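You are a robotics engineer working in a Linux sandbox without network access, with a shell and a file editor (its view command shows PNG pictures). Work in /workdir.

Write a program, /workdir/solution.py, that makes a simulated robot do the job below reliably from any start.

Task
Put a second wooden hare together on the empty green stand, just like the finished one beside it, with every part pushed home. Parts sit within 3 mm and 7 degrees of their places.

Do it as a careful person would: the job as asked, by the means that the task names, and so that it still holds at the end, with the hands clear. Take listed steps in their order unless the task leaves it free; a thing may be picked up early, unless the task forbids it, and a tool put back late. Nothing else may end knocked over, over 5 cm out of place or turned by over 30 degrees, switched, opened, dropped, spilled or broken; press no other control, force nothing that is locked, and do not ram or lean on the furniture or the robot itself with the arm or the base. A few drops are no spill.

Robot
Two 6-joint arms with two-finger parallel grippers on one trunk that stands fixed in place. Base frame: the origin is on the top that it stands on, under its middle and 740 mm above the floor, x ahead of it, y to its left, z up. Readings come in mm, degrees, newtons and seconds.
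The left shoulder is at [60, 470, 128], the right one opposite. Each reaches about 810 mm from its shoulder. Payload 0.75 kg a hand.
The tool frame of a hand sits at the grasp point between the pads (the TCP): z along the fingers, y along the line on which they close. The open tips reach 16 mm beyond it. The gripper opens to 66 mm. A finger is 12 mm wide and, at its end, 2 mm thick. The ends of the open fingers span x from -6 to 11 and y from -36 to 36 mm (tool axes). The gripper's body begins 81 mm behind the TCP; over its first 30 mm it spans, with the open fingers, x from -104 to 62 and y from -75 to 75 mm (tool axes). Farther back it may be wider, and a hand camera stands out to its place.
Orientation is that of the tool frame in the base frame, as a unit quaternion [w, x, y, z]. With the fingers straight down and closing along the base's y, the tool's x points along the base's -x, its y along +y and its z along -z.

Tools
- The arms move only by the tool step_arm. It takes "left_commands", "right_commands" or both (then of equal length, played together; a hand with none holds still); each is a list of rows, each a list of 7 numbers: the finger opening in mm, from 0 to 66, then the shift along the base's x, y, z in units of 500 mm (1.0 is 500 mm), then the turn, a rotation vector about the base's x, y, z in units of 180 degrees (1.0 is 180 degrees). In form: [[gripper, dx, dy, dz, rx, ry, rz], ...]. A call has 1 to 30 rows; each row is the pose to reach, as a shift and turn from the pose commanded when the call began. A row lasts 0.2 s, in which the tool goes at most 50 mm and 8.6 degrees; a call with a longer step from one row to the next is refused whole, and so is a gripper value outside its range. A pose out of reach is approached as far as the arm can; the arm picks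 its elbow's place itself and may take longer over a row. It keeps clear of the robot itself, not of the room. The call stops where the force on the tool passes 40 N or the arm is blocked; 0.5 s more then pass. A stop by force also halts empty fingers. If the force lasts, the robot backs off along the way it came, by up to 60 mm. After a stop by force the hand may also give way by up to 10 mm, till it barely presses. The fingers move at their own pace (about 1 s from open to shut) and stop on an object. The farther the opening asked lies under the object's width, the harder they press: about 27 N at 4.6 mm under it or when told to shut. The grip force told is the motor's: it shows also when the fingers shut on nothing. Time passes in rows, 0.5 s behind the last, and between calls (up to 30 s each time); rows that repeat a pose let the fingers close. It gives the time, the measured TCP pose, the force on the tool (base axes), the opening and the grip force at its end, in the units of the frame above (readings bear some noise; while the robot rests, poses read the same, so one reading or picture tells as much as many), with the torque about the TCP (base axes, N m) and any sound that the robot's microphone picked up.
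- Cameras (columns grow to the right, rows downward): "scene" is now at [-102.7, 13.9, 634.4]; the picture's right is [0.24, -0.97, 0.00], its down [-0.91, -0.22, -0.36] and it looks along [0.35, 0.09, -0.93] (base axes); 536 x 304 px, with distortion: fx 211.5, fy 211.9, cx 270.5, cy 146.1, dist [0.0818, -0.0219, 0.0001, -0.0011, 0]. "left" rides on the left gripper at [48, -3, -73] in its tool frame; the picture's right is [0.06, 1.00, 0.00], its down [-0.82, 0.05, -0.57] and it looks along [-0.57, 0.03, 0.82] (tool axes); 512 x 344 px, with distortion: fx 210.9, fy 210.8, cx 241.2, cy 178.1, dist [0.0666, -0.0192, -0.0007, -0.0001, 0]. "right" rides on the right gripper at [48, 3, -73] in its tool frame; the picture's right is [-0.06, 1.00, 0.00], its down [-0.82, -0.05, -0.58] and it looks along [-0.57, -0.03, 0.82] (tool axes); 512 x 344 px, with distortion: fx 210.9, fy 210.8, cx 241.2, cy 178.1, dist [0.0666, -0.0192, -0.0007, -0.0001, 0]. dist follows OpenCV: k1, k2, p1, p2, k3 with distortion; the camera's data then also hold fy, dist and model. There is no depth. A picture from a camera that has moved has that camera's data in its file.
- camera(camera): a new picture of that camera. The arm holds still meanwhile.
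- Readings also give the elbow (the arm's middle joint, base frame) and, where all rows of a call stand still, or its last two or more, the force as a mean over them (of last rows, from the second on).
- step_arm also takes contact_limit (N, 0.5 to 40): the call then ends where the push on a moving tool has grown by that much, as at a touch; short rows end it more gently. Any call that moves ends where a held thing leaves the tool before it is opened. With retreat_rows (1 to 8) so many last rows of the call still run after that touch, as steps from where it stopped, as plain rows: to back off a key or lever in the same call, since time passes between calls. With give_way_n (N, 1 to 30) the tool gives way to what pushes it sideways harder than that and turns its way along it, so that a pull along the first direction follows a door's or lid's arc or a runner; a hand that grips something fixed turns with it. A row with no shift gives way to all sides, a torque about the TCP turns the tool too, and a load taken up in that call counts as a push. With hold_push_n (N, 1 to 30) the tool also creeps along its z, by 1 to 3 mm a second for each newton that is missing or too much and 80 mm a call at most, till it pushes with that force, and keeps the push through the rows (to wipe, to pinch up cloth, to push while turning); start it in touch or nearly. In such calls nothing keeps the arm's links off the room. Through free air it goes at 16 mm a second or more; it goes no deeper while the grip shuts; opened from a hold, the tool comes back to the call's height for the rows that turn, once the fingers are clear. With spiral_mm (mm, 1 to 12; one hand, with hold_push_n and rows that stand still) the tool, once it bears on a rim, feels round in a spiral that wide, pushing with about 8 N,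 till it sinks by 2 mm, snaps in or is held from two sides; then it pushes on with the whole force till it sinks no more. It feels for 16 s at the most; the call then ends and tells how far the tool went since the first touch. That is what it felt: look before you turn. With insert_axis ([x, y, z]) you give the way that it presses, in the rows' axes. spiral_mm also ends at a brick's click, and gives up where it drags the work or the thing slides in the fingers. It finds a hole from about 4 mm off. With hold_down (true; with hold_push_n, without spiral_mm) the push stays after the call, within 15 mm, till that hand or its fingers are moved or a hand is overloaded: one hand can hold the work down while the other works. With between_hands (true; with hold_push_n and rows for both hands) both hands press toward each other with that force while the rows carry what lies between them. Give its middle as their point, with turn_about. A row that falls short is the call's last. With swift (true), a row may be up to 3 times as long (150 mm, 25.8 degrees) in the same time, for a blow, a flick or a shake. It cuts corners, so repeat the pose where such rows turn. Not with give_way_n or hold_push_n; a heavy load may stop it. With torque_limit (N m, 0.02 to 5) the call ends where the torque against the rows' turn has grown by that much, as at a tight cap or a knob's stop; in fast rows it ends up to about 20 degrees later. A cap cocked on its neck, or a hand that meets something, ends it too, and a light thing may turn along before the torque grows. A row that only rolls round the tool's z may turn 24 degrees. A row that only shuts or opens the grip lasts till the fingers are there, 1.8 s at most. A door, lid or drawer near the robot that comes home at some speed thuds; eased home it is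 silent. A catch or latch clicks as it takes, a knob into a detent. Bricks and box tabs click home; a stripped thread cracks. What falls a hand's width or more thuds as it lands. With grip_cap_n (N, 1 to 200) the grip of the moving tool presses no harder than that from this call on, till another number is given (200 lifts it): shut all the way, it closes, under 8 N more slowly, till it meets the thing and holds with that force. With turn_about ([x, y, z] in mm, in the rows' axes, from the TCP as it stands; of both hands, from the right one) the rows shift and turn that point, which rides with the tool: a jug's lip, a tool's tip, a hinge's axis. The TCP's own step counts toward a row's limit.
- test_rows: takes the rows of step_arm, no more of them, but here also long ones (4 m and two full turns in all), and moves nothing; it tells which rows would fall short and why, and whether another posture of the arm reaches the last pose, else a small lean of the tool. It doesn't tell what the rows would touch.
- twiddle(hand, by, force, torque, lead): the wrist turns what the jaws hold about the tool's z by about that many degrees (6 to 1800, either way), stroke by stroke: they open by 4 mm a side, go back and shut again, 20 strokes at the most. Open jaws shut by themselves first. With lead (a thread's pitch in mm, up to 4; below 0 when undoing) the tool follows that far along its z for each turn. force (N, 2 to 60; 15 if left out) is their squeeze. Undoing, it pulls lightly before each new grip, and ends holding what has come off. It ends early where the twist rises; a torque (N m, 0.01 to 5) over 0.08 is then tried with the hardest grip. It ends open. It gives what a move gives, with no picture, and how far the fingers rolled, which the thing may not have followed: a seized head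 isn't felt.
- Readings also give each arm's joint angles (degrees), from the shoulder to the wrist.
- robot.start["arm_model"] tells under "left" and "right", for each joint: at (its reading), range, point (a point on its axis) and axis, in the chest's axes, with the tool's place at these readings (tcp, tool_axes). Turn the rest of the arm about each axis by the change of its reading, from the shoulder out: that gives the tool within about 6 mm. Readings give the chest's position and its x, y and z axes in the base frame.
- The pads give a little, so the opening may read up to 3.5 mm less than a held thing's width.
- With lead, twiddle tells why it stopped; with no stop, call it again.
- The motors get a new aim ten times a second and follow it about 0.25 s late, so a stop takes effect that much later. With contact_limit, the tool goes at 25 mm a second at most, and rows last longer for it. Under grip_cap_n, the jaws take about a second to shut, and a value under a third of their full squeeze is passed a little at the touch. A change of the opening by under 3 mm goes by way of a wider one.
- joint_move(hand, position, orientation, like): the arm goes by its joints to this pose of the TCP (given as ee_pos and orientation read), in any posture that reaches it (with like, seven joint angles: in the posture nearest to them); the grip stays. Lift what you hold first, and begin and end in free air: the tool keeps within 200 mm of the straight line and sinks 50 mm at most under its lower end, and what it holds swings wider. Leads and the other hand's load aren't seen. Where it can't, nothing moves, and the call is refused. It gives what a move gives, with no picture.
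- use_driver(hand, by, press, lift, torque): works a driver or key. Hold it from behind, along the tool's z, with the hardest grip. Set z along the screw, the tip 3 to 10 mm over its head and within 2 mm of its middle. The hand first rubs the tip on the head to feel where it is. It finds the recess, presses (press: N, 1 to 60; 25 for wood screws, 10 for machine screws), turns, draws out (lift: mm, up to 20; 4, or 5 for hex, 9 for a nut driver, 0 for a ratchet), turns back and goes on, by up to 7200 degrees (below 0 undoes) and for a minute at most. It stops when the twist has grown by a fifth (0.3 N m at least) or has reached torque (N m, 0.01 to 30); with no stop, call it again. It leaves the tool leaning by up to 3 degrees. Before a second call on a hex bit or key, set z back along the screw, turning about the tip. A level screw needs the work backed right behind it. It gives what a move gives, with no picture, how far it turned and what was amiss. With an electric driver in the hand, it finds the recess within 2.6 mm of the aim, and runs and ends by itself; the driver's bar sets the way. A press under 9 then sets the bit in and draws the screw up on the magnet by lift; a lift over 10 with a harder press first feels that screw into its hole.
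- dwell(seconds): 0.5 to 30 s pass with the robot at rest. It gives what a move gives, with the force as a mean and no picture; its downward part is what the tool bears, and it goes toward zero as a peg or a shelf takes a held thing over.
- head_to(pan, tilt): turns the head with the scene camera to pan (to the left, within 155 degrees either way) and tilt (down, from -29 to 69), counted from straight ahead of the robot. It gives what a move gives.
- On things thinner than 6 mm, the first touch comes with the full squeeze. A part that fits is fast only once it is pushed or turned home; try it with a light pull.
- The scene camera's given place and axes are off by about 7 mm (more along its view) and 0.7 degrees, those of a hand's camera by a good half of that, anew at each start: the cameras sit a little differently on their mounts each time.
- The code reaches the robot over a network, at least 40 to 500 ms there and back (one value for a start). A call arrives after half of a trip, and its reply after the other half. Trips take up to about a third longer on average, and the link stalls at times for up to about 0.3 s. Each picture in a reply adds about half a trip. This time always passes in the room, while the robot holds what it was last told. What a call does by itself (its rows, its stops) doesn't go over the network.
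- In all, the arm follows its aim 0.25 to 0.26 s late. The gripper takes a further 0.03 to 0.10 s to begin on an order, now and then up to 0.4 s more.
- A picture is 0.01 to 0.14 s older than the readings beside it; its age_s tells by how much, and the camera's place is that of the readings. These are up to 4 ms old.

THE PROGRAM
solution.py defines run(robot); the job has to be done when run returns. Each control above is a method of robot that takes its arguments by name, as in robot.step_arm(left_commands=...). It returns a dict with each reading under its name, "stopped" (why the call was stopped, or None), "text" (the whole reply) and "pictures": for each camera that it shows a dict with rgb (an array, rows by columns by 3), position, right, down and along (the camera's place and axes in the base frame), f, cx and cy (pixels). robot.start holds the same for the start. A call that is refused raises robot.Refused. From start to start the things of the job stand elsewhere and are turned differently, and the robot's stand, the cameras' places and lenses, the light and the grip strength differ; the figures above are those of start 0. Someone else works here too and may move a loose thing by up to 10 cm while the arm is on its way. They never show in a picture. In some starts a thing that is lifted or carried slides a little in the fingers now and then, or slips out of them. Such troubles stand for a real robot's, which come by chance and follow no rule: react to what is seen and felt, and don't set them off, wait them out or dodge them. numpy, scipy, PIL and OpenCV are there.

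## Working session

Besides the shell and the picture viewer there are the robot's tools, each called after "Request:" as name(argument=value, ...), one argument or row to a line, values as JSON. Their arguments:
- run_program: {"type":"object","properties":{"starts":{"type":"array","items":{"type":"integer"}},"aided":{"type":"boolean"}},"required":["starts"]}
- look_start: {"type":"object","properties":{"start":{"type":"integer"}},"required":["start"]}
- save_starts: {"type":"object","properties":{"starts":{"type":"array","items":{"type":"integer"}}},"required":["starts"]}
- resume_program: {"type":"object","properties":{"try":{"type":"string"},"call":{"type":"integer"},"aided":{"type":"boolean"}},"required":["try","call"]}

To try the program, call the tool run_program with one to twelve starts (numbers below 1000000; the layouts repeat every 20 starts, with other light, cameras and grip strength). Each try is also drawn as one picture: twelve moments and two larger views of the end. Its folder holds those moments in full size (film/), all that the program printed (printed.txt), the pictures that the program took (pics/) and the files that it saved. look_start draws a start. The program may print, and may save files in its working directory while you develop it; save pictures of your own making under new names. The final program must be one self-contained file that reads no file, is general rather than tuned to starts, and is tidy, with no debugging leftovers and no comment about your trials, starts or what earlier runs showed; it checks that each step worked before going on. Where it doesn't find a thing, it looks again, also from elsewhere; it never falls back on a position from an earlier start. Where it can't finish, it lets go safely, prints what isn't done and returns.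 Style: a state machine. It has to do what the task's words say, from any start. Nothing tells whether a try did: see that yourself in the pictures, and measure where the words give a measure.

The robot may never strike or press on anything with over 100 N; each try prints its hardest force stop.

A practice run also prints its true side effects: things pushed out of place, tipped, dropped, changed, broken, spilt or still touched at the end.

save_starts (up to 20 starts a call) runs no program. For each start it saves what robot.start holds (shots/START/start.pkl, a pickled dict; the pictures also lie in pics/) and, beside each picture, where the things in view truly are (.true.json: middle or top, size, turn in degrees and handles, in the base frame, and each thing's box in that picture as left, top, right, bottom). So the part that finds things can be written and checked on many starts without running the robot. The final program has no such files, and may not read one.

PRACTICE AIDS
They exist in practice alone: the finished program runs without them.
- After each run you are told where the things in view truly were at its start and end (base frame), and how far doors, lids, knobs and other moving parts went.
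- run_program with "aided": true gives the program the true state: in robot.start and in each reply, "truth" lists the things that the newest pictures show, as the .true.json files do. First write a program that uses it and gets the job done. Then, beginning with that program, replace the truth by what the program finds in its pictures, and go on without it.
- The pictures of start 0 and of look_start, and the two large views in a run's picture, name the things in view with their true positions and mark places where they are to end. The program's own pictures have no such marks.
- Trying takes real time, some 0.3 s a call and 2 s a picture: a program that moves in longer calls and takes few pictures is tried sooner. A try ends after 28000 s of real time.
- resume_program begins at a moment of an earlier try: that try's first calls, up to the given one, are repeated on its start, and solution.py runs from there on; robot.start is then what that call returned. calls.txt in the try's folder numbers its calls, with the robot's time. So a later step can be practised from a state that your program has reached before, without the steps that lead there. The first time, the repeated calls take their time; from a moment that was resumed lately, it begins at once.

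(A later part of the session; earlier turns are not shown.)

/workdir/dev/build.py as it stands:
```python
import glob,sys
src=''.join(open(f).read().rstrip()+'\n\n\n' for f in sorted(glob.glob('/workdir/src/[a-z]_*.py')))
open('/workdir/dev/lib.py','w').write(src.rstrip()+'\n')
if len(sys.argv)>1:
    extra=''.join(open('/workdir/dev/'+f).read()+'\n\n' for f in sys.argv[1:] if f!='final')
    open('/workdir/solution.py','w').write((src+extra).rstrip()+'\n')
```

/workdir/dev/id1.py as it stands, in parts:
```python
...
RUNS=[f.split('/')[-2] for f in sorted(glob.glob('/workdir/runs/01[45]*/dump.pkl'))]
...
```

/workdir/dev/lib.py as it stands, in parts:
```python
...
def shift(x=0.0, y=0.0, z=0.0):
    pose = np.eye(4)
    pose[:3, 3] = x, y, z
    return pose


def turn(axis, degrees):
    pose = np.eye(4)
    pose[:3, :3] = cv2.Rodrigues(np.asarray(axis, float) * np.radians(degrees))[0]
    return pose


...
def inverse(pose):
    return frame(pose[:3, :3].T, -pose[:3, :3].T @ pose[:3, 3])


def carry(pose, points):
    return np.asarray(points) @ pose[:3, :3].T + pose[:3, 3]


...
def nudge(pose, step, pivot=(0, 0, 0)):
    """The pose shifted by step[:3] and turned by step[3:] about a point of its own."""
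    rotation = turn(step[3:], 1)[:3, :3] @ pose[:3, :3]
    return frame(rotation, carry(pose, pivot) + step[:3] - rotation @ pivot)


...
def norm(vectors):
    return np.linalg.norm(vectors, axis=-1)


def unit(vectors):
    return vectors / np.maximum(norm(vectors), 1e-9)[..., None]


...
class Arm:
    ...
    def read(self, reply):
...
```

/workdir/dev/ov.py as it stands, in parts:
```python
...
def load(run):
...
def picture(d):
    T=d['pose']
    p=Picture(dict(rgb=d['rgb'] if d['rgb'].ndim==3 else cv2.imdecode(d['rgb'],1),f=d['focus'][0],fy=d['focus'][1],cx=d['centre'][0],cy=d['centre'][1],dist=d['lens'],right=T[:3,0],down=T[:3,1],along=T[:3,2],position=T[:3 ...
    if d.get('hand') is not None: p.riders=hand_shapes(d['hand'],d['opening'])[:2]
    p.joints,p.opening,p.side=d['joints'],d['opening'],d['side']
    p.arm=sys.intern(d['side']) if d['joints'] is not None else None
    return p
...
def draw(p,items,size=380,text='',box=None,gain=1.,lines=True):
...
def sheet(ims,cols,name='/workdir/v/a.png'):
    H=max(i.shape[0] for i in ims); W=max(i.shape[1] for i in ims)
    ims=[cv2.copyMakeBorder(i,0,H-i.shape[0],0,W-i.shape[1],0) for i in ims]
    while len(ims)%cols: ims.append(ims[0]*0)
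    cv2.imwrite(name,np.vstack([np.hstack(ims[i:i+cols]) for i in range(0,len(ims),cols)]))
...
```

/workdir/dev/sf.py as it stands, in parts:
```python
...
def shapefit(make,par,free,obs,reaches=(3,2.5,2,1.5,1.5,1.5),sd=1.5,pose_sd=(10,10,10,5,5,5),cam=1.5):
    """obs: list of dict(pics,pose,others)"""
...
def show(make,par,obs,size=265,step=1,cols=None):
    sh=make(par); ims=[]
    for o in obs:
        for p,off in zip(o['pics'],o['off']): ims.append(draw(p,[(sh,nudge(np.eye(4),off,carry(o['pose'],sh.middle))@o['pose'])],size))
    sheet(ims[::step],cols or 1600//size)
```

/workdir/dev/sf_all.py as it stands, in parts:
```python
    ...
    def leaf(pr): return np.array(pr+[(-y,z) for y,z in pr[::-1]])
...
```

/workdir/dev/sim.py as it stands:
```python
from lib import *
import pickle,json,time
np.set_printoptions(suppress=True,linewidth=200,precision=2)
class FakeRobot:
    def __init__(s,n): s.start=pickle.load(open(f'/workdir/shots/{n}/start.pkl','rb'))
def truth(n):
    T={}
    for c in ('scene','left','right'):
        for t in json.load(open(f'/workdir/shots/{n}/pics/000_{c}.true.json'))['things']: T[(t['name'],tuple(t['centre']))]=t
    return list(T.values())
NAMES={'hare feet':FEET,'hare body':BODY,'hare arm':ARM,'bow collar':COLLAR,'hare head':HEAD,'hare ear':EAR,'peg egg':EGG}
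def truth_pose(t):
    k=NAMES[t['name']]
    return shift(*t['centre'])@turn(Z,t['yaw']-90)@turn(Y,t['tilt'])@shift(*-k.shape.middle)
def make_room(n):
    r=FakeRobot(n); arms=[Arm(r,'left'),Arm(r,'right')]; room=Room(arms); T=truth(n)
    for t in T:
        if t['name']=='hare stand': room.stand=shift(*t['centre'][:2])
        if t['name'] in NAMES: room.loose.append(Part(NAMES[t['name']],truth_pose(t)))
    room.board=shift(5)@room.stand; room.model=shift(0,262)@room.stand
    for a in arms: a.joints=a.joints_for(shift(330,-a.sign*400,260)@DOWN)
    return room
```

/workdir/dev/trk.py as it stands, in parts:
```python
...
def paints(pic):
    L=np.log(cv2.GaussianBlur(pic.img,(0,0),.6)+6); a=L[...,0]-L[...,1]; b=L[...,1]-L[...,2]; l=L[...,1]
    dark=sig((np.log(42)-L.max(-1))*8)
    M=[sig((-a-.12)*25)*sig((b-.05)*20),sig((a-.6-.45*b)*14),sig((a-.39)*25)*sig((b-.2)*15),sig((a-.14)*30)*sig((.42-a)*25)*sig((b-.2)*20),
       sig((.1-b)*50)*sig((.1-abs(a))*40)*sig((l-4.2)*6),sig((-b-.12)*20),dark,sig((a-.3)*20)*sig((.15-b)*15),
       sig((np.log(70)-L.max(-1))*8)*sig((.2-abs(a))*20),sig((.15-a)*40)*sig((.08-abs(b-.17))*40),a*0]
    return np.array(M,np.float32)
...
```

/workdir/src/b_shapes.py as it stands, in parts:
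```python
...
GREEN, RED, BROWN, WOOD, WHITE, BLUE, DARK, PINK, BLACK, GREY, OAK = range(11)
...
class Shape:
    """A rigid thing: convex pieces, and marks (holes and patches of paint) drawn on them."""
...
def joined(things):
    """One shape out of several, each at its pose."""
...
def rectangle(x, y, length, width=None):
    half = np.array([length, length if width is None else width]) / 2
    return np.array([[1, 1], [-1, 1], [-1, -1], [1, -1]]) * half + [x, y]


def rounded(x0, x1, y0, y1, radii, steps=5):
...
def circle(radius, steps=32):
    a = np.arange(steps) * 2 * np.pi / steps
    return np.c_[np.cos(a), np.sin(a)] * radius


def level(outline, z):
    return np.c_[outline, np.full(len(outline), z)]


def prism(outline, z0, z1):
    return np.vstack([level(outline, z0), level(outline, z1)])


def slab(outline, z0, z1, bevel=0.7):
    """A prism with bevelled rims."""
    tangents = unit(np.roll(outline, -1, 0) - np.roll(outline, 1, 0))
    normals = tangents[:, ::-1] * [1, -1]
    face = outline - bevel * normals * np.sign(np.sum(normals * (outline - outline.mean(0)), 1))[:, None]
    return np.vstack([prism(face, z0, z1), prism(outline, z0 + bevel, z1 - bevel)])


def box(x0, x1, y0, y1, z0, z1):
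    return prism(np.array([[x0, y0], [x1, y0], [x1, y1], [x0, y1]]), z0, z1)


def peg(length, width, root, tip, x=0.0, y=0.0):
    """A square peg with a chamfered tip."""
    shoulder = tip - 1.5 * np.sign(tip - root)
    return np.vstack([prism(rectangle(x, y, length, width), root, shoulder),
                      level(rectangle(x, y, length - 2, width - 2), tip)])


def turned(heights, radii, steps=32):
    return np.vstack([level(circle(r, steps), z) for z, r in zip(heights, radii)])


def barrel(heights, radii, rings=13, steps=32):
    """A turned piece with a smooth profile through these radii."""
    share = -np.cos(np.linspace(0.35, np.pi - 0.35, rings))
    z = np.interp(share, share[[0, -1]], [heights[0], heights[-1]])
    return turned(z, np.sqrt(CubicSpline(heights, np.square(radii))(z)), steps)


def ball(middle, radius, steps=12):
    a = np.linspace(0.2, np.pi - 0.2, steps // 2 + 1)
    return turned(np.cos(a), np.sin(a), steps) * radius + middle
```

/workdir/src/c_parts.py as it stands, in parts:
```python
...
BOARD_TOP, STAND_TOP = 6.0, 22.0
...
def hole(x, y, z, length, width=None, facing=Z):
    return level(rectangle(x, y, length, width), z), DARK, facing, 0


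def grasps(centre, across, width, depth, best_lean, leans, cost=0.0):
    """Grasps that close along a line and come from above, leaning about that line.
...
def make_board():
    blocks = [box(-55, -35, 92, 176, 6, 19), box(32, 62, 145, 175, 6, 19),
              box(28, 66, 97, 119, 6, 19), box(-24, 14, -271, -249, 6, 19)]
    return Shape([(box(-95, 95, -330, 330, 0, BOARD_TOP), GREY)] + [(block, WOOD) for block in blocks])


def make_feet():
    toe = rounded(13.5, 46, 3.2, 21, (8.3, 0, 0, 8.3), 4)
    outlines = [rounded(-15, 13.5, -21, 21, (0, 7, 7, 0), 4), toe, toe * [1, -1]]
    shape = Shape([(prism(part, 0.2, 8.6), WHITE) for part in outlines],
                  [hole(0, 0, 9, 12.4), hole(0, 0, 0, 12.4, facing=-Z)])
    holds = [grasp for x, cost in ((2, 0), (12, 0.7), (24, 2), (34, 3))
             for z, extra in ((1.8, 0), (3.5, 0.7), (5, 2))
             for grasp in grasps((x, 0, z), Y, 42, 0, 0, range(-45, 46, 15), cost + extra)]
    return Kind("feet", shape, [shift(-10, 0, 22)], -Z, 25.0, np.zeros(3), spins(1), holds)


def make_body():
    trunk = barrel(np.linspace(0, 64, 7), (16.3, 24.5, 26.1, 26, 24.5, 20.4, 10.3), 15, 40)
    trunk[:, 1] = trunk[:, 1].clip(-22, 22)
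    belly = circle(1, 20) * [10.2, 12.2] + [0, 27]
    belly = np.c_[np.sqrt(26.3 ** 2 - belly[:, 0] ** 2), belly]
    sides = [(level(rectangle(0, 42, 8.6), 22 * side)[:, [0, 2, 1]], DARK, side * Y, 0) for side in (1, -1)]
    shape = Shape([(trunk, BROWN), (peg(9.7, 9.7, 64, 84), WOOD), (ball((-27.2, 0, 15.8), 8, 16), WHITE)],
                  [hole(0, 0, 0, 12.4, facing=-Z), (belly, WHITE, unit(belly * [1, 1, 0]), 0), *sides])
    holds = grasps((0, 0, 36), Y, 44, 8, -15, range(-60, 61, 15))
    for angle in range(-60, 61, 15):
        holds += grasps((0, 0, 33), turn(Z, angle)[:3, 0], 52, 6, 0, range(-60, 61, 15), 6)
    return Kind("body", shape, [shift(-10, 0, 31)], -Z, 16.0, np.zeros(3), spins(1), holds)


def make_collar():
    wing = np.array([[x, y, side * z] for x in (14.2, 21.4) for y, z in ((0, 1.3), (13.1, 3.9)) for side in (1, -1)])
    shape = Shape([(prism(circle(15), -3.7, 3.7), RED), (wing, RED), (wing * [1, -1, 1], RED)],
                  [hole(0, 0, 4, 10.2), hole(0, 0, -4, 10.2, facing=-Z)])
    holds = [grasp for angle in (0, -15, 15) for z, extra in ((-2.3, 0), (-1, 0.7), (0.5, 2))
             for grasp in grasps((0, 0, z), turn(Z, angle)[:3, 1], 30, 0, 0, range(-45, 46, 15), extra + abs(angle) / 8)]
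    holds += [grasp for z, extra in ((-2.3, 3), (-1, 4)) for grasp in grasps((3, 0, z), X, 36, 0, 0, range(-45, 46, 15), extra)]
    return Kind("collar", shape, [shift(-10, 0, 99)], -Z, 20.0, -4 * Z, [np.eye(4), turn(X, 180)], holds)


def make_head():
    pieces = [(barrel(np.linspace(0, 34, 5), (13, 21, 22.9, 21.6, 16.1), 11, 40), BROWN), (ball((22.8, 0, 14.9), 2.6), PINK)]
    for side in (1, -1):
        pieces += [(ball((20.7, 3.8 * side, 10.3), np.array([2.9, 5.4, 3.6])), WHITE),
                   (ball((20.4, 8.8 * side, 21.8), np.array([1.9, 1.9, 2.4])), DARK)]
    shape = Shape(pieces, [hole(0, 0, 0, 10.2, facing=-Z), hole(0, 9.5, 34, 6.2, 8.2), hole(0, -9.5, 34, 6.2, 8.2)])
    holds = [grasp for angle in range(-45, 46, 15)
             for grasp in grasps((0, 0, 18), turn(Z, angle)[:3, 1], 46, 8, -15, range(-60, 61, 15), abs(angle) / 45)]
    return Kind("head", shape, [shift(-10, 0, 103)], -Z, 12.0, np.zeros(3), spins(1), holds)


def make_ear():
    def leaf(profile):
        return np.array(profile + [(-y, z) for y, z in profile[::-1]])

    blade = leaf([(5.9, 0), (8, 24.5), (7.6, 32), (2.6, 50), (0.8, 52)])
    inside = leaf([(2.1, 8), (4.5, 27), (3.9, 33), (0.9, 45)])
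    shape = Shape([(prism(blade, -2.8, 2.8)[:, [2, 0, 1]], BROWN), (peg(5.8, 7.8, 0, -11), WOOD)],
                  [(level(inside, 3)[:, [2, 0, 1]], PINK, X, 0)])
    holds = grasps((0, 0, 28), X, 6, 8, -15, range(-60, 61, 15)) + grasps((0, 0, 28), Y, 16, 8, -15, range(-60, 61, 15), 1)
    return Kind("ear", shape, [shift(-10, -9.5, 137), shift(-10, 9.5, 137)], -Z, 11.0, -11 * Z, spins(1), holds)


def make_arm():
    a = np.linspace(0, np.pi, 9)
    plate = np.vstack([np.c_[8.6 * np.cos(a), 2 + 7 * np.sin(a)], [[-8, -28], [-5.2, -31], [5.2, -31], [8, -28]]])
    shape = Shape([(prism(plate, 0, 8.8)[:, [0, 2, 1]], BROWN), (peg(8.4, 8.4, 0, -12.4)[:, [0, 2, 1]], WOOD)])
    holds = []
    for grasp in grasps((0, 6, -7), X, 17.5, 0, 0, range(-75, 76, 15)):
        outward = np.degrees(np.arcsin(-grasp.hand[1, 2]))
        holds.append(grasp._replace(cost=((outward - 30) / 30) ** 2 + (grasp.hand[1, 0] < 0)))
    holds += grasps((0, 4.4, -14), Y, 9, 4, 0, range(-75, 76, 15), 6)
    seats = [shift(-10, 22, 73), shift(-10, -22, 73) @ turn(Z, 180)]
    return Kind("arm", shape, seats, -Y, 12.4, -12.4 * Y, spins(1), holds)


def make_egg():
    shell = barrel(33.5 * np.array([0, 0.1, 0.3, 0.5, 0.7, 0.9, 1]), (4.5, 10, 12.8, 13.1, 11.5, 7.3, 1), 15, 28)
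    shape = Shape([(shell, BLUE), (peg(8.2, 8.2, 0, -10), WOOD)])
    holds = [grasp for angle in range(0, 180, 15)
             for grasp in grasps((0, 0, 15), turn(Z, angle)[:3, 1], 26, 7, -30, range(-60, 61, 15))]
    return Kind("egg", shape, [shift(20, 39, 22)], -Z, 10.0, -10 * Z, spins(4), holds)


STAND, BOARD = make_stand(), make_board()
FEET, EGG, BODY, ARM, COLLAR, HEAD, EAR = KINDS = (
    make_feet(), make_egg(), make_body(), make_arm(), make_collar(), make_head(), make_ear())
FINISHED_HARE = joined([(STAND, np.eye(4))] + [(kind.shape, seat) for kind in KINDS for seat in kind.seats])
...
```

View /workdir/v/a.png

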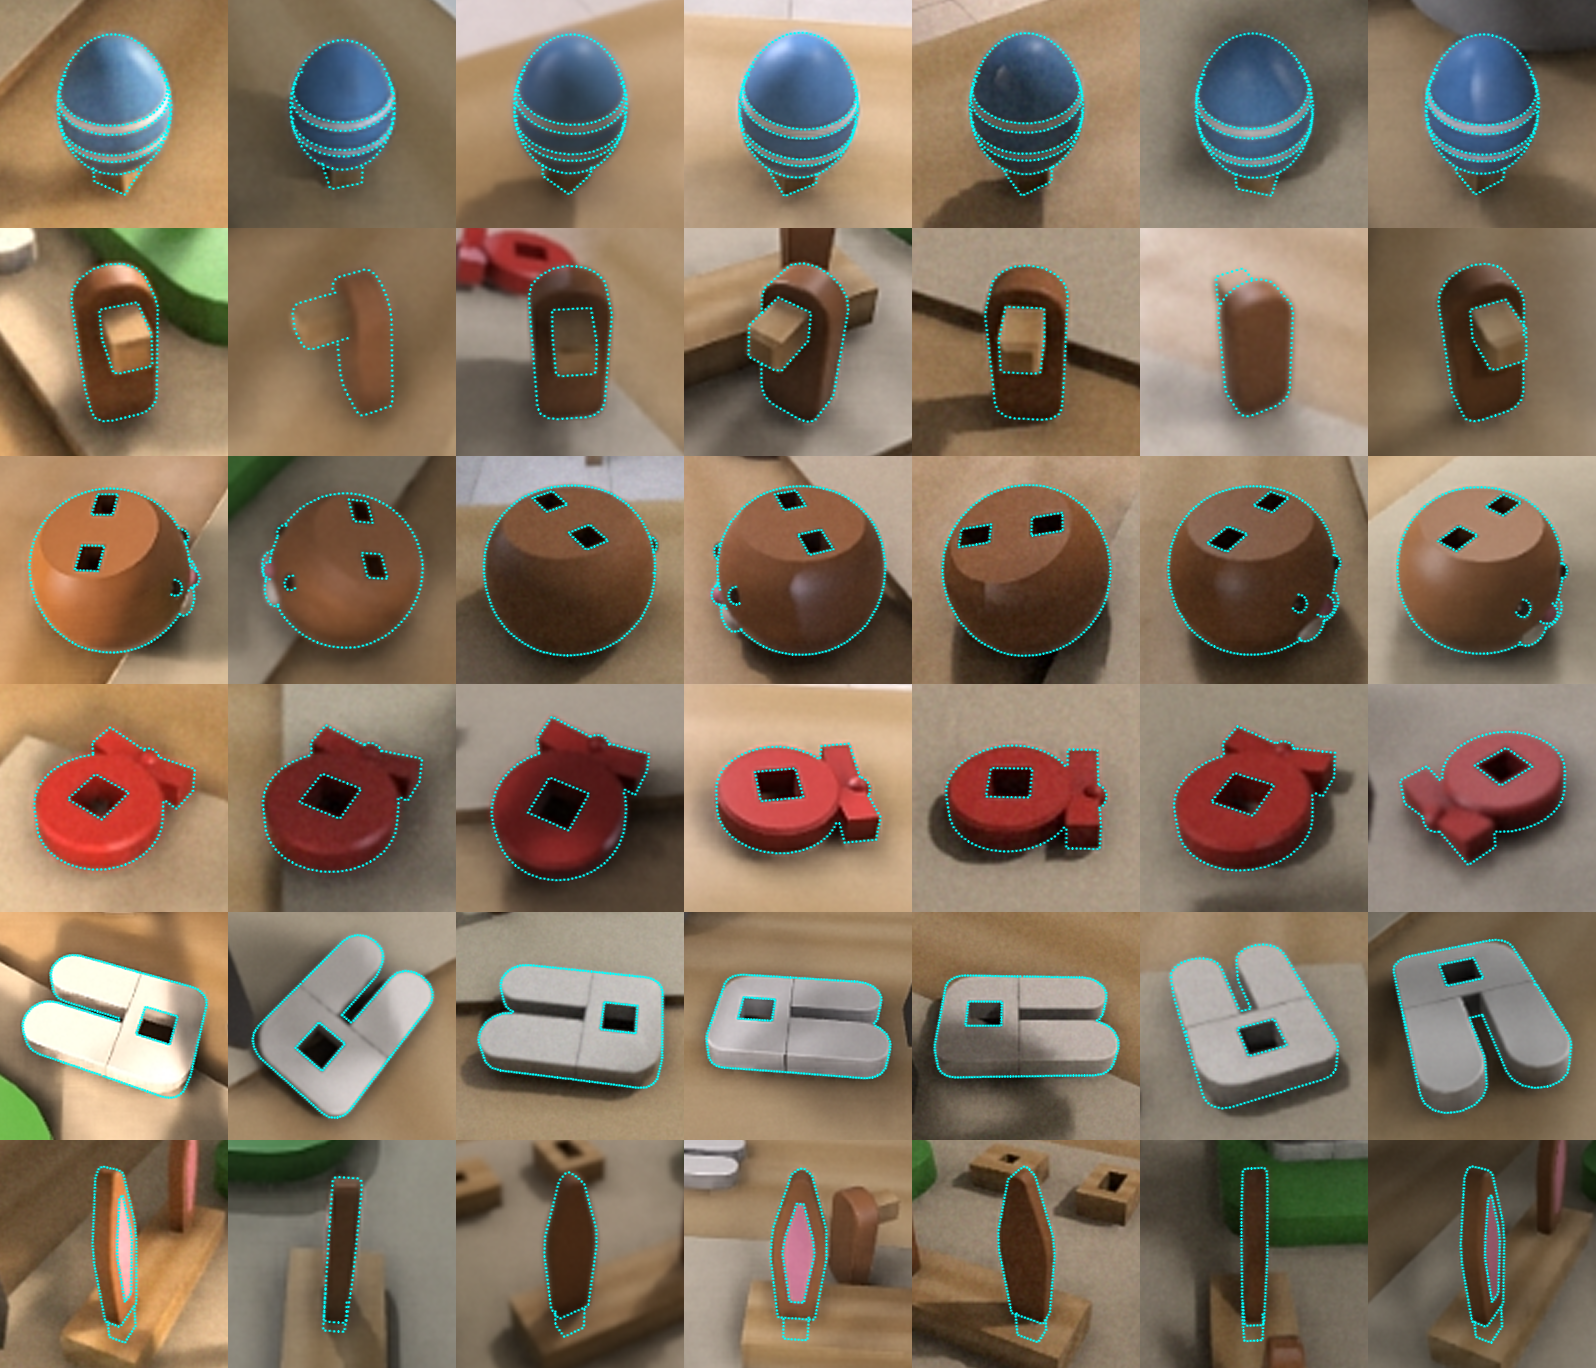

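```bash
cd /workdir/dev; export OMP_NUM_THREADS=1; python - <<'E'
f='/workdir/src/c_parts.py'; s=open(f).read()
def rep(a,b):
    global s
    i=s.index(a); j=s.index(b,i); return i,j
def sub(a,b,new):
    global s
    i,j=rep(a,b); s=s[:i]+new+s[j:]
sub("    toe = rounded(13.5","    holds = [grasp for x, cost",'''    toe = rounded(13.5, 46, 3, 21, (8.4, 0.5, 0.5, 8.4), 4)
    outlines = [rounded(-15, 13.5, -21, 21, (0.5, 6.6, 6.6, 0.5), 4), toe, toe * [1, -1]]
    shape = Shape([(slab(part, 0, 9, 0.5), WHITE) for part in outlines], [hole(0, 0, 9, 12), hole(0, 0, 0, 12, facing=-Z)])
''')
sub("    trunk = barrel(","    holds = grasps((0, 0, 36)",'''    trunk = barrel((0, 6, 16, 28, 40, 50, 58, 64), (16.9, 22.75, 26.5, 27.2, 25.75, 22.75, 18, 11.7), 15, 40)
    trunk[:, 1] = trunk[:, 1].clip(-22, 22)
    y, z = (circle(1, 20) * [10.7, 12.2] + [0, 27.6]).T
    belly = np.c_[np.sqrt((27.1 - 0.0075 * (z - 25.5) ** 2) ** 2 - y ** 2), y, z]
    sides = [(level(rectangle(0, 42, 8), 22 * side)[:, [0, 2, 1]], DARK, side * Y, 0) for side in (1, -1)]
    shape = Shape([(trunk, BROWN), (peg(10, 10, 64, 84), WOOD), (ball((-28, 0, 16), 8.05, 20), WHITE)],
                  [hole(0, 0, 0, 12, facing=-Z), (belly, WHITE, unit(belly * [1, 1, 0]), 0), *sides])
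''')
s=s.replace("turn(Z, angle)[:3, 0], 52, 6","turn(Z, angle)[:3, 0], 54, 6")
sub("    wing = np.array(","    holds = [grasp for angle in (0, -15",'''    wing = np.array([[x, y, side * z] for x in (13.5, 20.9) for y, z in ((0, 1.2), (13, 3.75)) for side in (1, -1)])
    shape = Shape([(piece, RED) for piece in (slab(circle(15), -4, 4, 1), wing, wing * [1, -1, 1], ball((19.8, 0, 0), 3))],
                  [hole(0, 0, 4, 10), hole(0, 0, -4, 10, facing=-Z)])
''')
sub("    pieces = [(barrel(np.linspace(0, 34","    holds = [grasp for angle in range(-45",'''    pieces = [(barrel(np.linspace(0, 34, 5), (14.5, 21.35, 22.8, 21.55, 15.95), 11, 40), BROWN),
              (ball((22.3, 0, 15), 2.9), PINK)]
    for side in (1, -1):
        pieces += [(ball((20.9, 3.8 * side, 10.7), np.array([2.8, 5.3, 3.7])), WHITE),
                   (ball((20.1, 8.7 * side, 22), np.array([1.85, 1.85, 2.4])), DARK)]
    shape = Shape(pieces, [hole(0, 0, 0, 10, facing=-Z), hole(0, 9.5, 34, 6, 8), hole(0, -9.5, 34, 6, 8)])
''')
sub("    blade = leaf(","    holds = grasps((0, 0, 28)",'''    blade = leaf([(5.8, 0), (7.95, 25), (7.5, 32), (2.7, 50.1), (0.7, 52)])
    inside = leaf([(2.1, 7.7), (4.5, 27.2), (3.8, 33), (0.9, 44.6)])
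    shape = Shape([(slab(blade, -2.95, 2.95, 0.6)[:, [2, 0, 1]], BROWN), (peg(5.8, 8, 0, -11), WOOD)],
                  [(level(inside, 3)[:, [2, 0, 1]], PINK, X, 0)])
''')
sub("    a = np.linspace(0, np.pi, 9)\n    plate","    holds = []",'''    plate = rounded(-8.55, 8.55, -30.8, 9, (8, 8, 4.6, 4.6), 4)
    plate[:, 0] *= np.interp(plate[:, 1], (-26, 1), (0.925, 1))
    shape = Shape([(slab(plate, 0, 8.8, 0.6)[:, [0, 2, 1]], BROWN), (peg(8, 8, 0, -12)[:, [0, 2, 1]], WOOD)])
''')
s=s.replace("-Y, 12.4, -12.4 * Y","-Y, 12.0, -12 * Y")
sub("    shell = barrel(33.5","    holds = [grasp for angle in range(0, 180",'''    profile = CubicSpline((0, 3.3, 8.4, 15, 21.7, 28.4, 33.4), np.square((5.9, 9.7, 12, 12.95, 11.85, 8.6, 2)))
    bands = (0, 1.5, 4, 7, 10.7), (10.7, 13.1), (13.1, 16, 19), (19, 21.2), (21.2, 24, 26.5, 28.8, 30.8, 32.2, 33.1, 33.4)
    pieces = [(turned(band, np.sqrt(profile(band)), 28), (BLUE, WHITE)[k % 2]) for k, band in enumerate(bands)]
    shape = Shape(pieces + [(peg(8, 8, 0, -10), WOOD)])
''')
open(f,'w').write(s)
E
python build.py
python - <<'E'
from ov import *
D=load('015_start61'); ims=[]
for i in D['survey'][:8:2][:3]+D['survey'][8:][3:6]:
    ims.append(draw(picture(D['pics'][i]),[(BOARD,D['stand']@shift(5)),(STAND,D['stand']),(FINISHED_HARE,D['model'])],780,str(i),(0,0,512,344)))
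sheet(ims,2)
E
```

```text
(no output)
```

View /workdir/v/a.png

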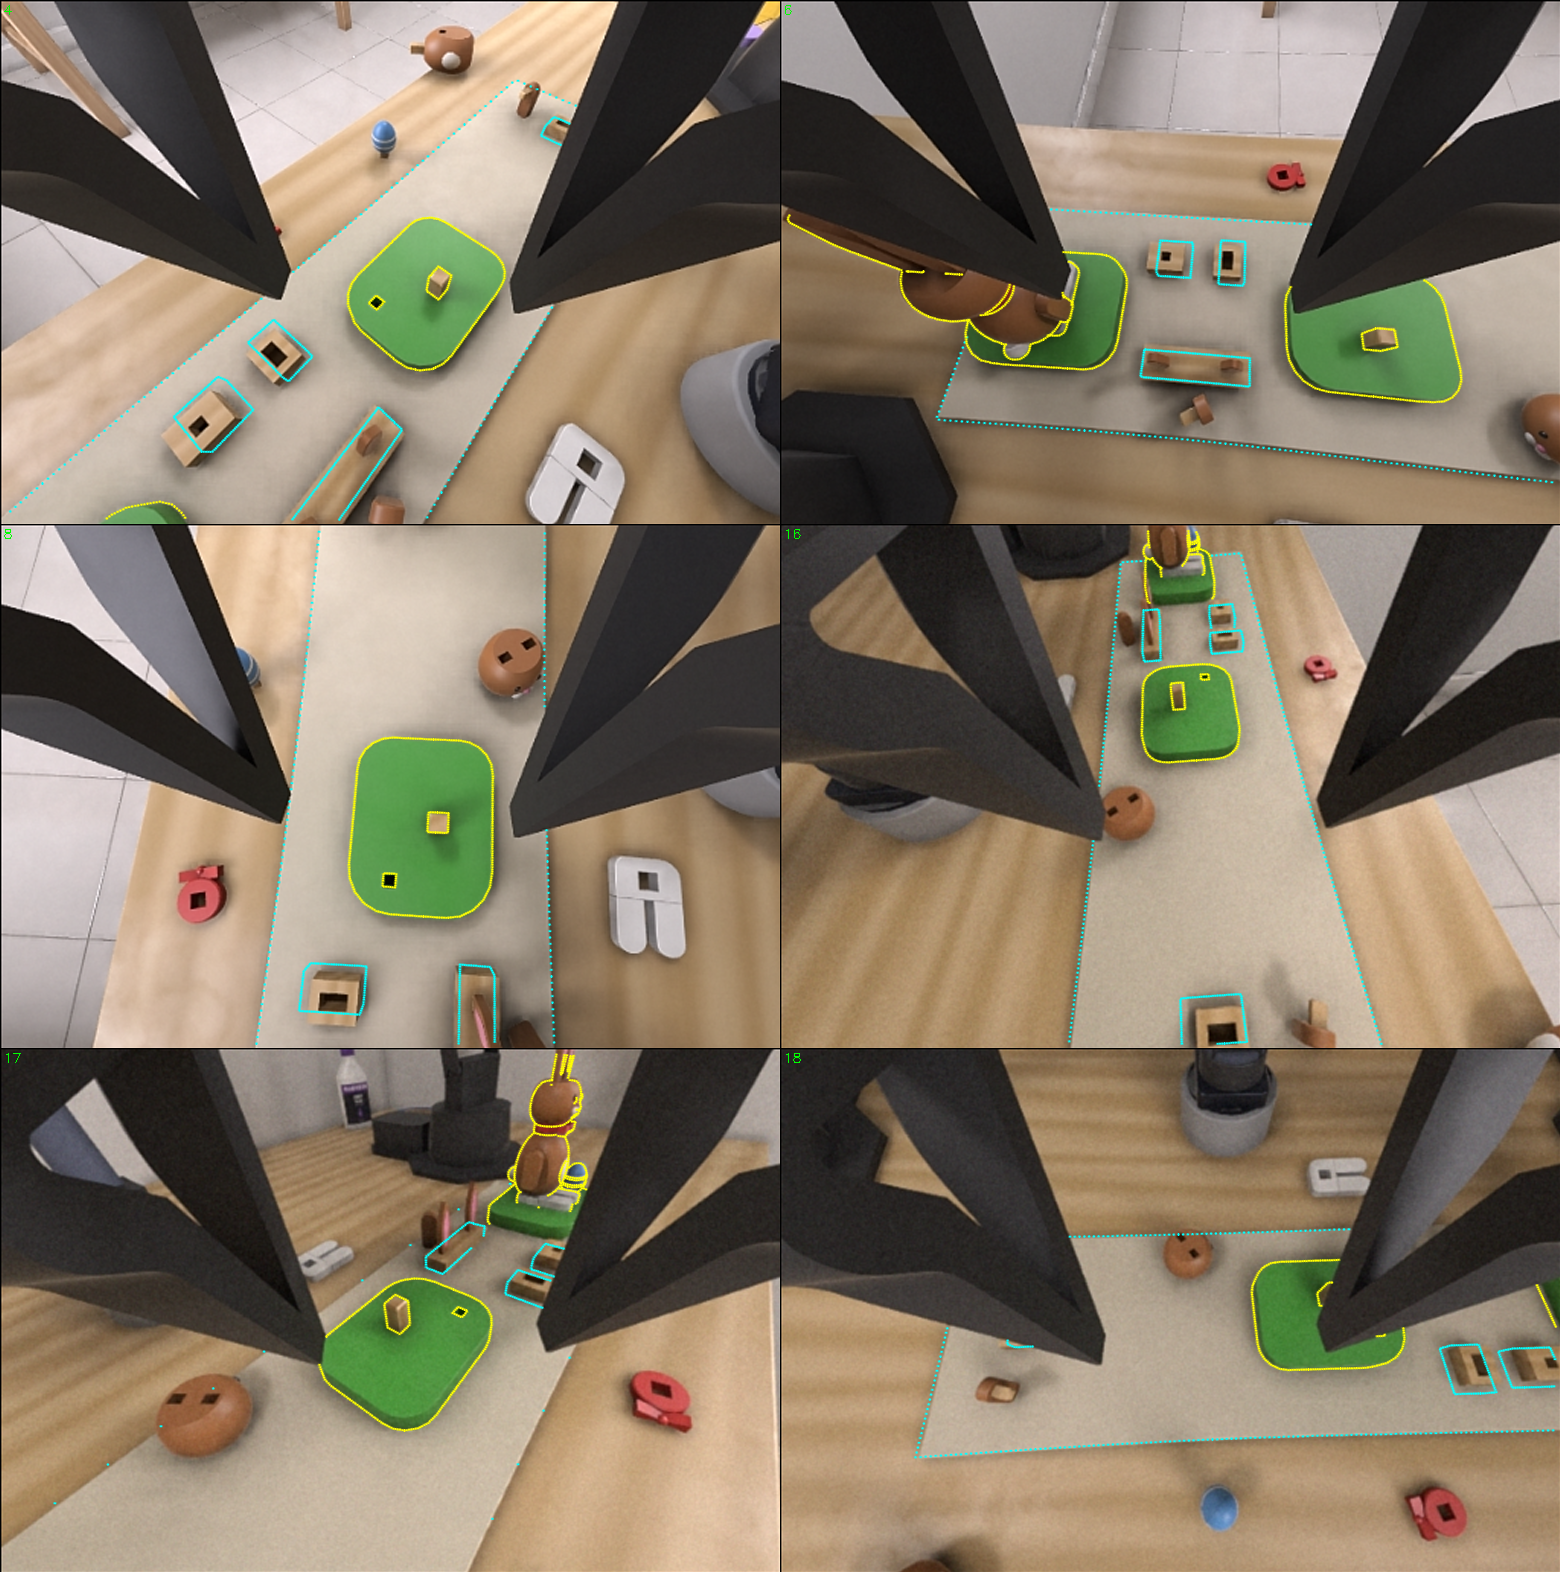

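```bash
cd /workdir/dev; export OMP_NUM_THREADS=1; cat > sf_board.py <<'E'
from sf import *
from id1 import RUNS
def make(p):
    pcs=[(box(-95,95,-330,330,0,6),GREY)]; marks=[]
    for k,n in enumerate('rbcd'):
        r=rectangle(p[n+'x'],p[n+'y'],p[n+'l'],p[n+'w']); pcs.append((prism(r,6,p[n+'h']),WOOD))
        if n!='r': marks.append((level(rectangle(p[n+'x'],p[n+'y'],p[n+'a'],p[n+'b']),p[n+'h']),DARK,Z,k+1))
    st=Shape([(prism(rounded(-p['sx'],p['sx'],-p['sy'],p['sy'],(p['r1'],p['r1'],p['r2'],p['r2']),int(NS)),6,p['st']),GREEN),(peg(p['pn'],p['pn'],22,p['pt'],x=p['px']),WOOD)],[hole(p['ex'],p['ey'],22,p['en'])])
    return joined([(Shape(pcs,marks),np.eye(4)),(st,shift(-5))])
NS=5
par=dict(rx=-45,ry=134,rl=22,rw=86,rh=18.5,bx=45,by=166,bl=28,bw=30,bh=18,ba=8,bb=8,cx=45,cy=112,cl=32,cw=24,ch=18,ca=18,cb=10,dx=-10,dy=-264,dl=32,dw=24,dh=18,da=18,db=10,sx=48,sy=60,r1=30,r2=24,st=22,pn=12,pt=47,px=-10,ex=20,ey=39,en=8.3)
obs=[]
for run in RUNS[3:8]:
    D=load(run); idx=D['survey'][::2]+[i for n,m,I in D['close'] if n=='ear' for i in I][::2]
    for i in idx:
        p=picture(D['pics'][i]); p.paints=p.paints.astype(np.float32)
        obs.append(dict(pics=[p],pose=D['stand']@shift(5),others=[(FINISHED_HARE,D['model'])]))
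shapefit(make,par,list(par),obs,reaches=(6,5,4,3,3,2.5,2,1.5,1.5),sd=4,pose_sd=(.1,.1,.1,.01,.01,.01),cam=2)
sh=make(par)
sheet([draw(o['pics'][0],[(sh,nudge(np.eye(4),o['off'][0],carry(o['pose'],sh.middle))@o['pose'])],780,'',(0,0,512,344)) for o in (obs[12],obs[16],obs[19],obs[21])],2)
E
time python sf_board.py
```

```text
resid mad 0.117 score 0.499
rx=-45.35(0.04) ry=134.61(0.06) rl=26.13(0.05) rw=84.31(0.07) rh=19.04(0.08) bx=45.10(0.06) by=168.92(0.07) bl=26.23(0.09) bw=32.15(0.08) bh=19.15(0.09) ba=8.52(0.12) bb=8.64(0.12) cx=45.11(0.05) cy=113.11(0.05) cl=30.17(0.08) cw=24.14(0.06) ch=19.12(0.07) ca=17.62(0.11) cb=9.48(0.08) dx=-6.29(0.25) dy=-267.58(0.25) dl=29.53(0.54) dw=23.41(0.44) dh=19.50(0.30) da=18.60(1.07) db=9.19(0.38) sx=48.07(0.03) sy=60.19(0.04) r1=30.07(0.11) r2=23.61(0.12) st=21.87(0.06) pn=12.12(0.03) pt=47.11(0.07) px=-10.06(0.04) ex=20.09(0.05) ey=39.27(0.05) en=8.56(0.05)
real	0m12.422s
user	0m11.484s
sys	0m0.958s
```

View /workdir/v/a.png

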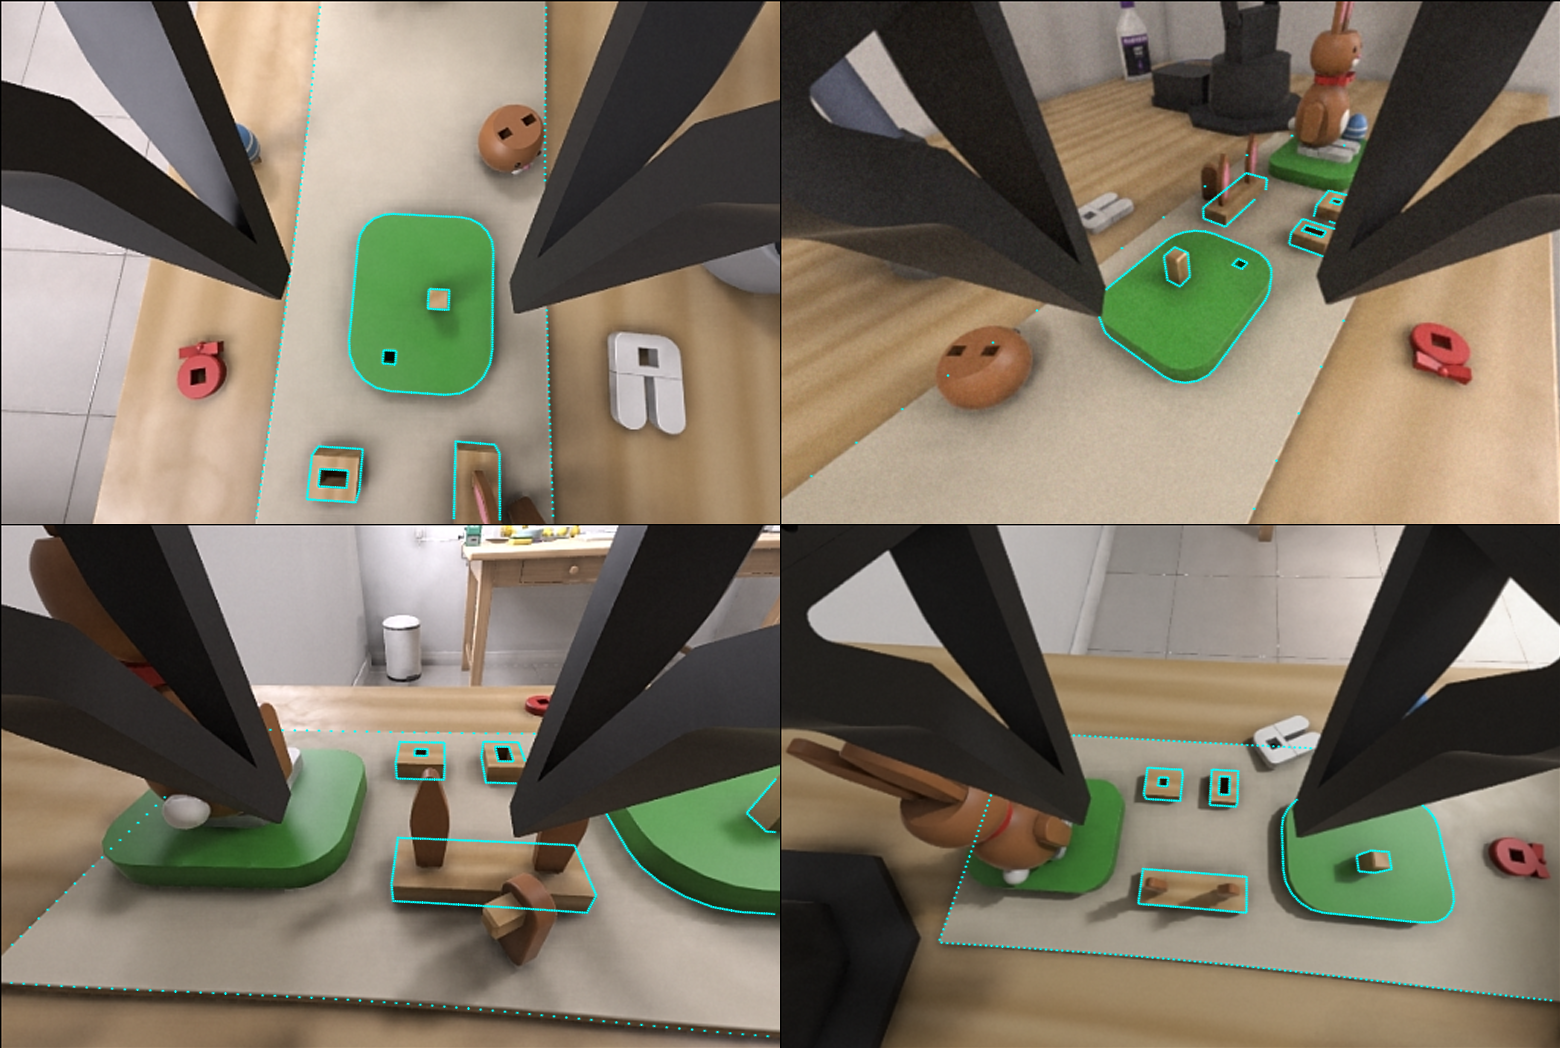

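```bash
cd /workdir/dev; export OMP_NUM_THREADS=1; python - <<'E'
f='/workdir/src/c_parts.py'; s=open(f).read()
i=s.index("    blocks = [box(-55"); j=s.index("\n\n\ndef make_feet")
s=s[:i]+'''    rack = rectangle(-45, 134, 26, 84)
    holders = (45, 168, 26, 32, 8.5, 8.5), (45, 112.5, 30, 24, 17.6, 9.5), (-6, -266.5, 30, 24, 17.6, 9.5)
    blocks = [(prism(outline, BOARD_TOP, 19), WOOD) for outline in (rack, *(rectangle(*h[:4]) for h in holders))]
    slots = [(level(rectangle(*h[:2], *h[4:]), 19), DARK, Z, k) for k, h in enumerate(holders, 2)]
    return Shape([(box(-95, 95, -330, 330, 0, BOARD_TOP), GREY), *blocks], slots)'''+s[j:]
open(f,'w').write(s)
E
python build.py; cat > sf_hare.py <<'E'
from sf import *
from id1 import RUNS
def make(p):
    T=[(STAND,np.eye(4)),(FEET.shape,shift(-10,0,p['zf'])),(BODY.shape,shift(p['xb'],0,p['zb'])),(COLLAR.shape,shift(p['xc'],0,p['zc'])),(HEAD.shape,shift(p['xh'],0,p['zh'])),(EGG.shape,shift(p['xe'],p['ye'],p['ze']))]
    for s in (1,-1): T+=[(EAR.shape,shift(p['xr'],s*p['yr'],p['zr'])),(ARM.shape,shift(p['xa'],s*p['ya'],p['za'])@turn(Z,90-90*s)@turn(Y,s*p['ta']))]
    return joined(T)
par=dict(zf=22,xb=-10,zb=31,xc=-10,zc=99,xh=-10,zh=103,xe=20,ye=39,ze=22,xr=-10,yr=9.5,zr=137,xa=-10,ya=22,za=73,ta=0)
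obs=[]
for run in RUNS:
    D=load(run); c=carry(D['model'],[0,0,70]); L=[]
    for d in D['pics'][4:]:
        l=carry(inverse(d['pose']),c)
        if d['hand'] is not None and l[2]>0 and abs(l[0])<.9*l[2] and -.7*l[2]<l[1]<.1*l[2]: L.append((norm(l),len(L),d))
    for _,_,d in sorted(L)[:4]:
        p=picture(d); p.paints=p.paints.astype(np.float32); obs.append(dict(pics=[p],pose=D['model']))
    print([round(x[0]) for x in sorted(L)[:4]],end=' ')
shapefit(make,par,list(par),obs,reaches=(5,4,3,2.5,2,1.5,1.5),sd=2,pose_sd=(.1,.1,.1,.01,.01,.01),cam=2)
show(make,par,obs,320,4)
E
time python sf_hare.py
```

```text
[263, 270] [265, 270] [164, 180, 266, 273] [199, 260, 267] [165, 262, 268] [166, 265, 265] [161, 263, 265] [205, 261, 264] [265, 268] [162, 183, 259, 268] resid mad 0.146 score 0.572
zf=22.33(0.07) xb=-9.85(0.05) zb=31.47(0.10) xc=-9.85(0.11) zc=99.65(0.12) xh=-9.73(0.11) zh=103.74(0.13) xe=20.23(0.07) ye=38.85(0.13) ze=21.92(0.14) xr=-9.56(0.15) yr=9.30(0.13) zr=137.94(0.23) xa=-9.60(0.15) ya=22.28(0.06) za=73.29(0.13) ta=0.66(0.45)
real	0m20.267s
user	0m18.672s
sys	0m1.428s
```

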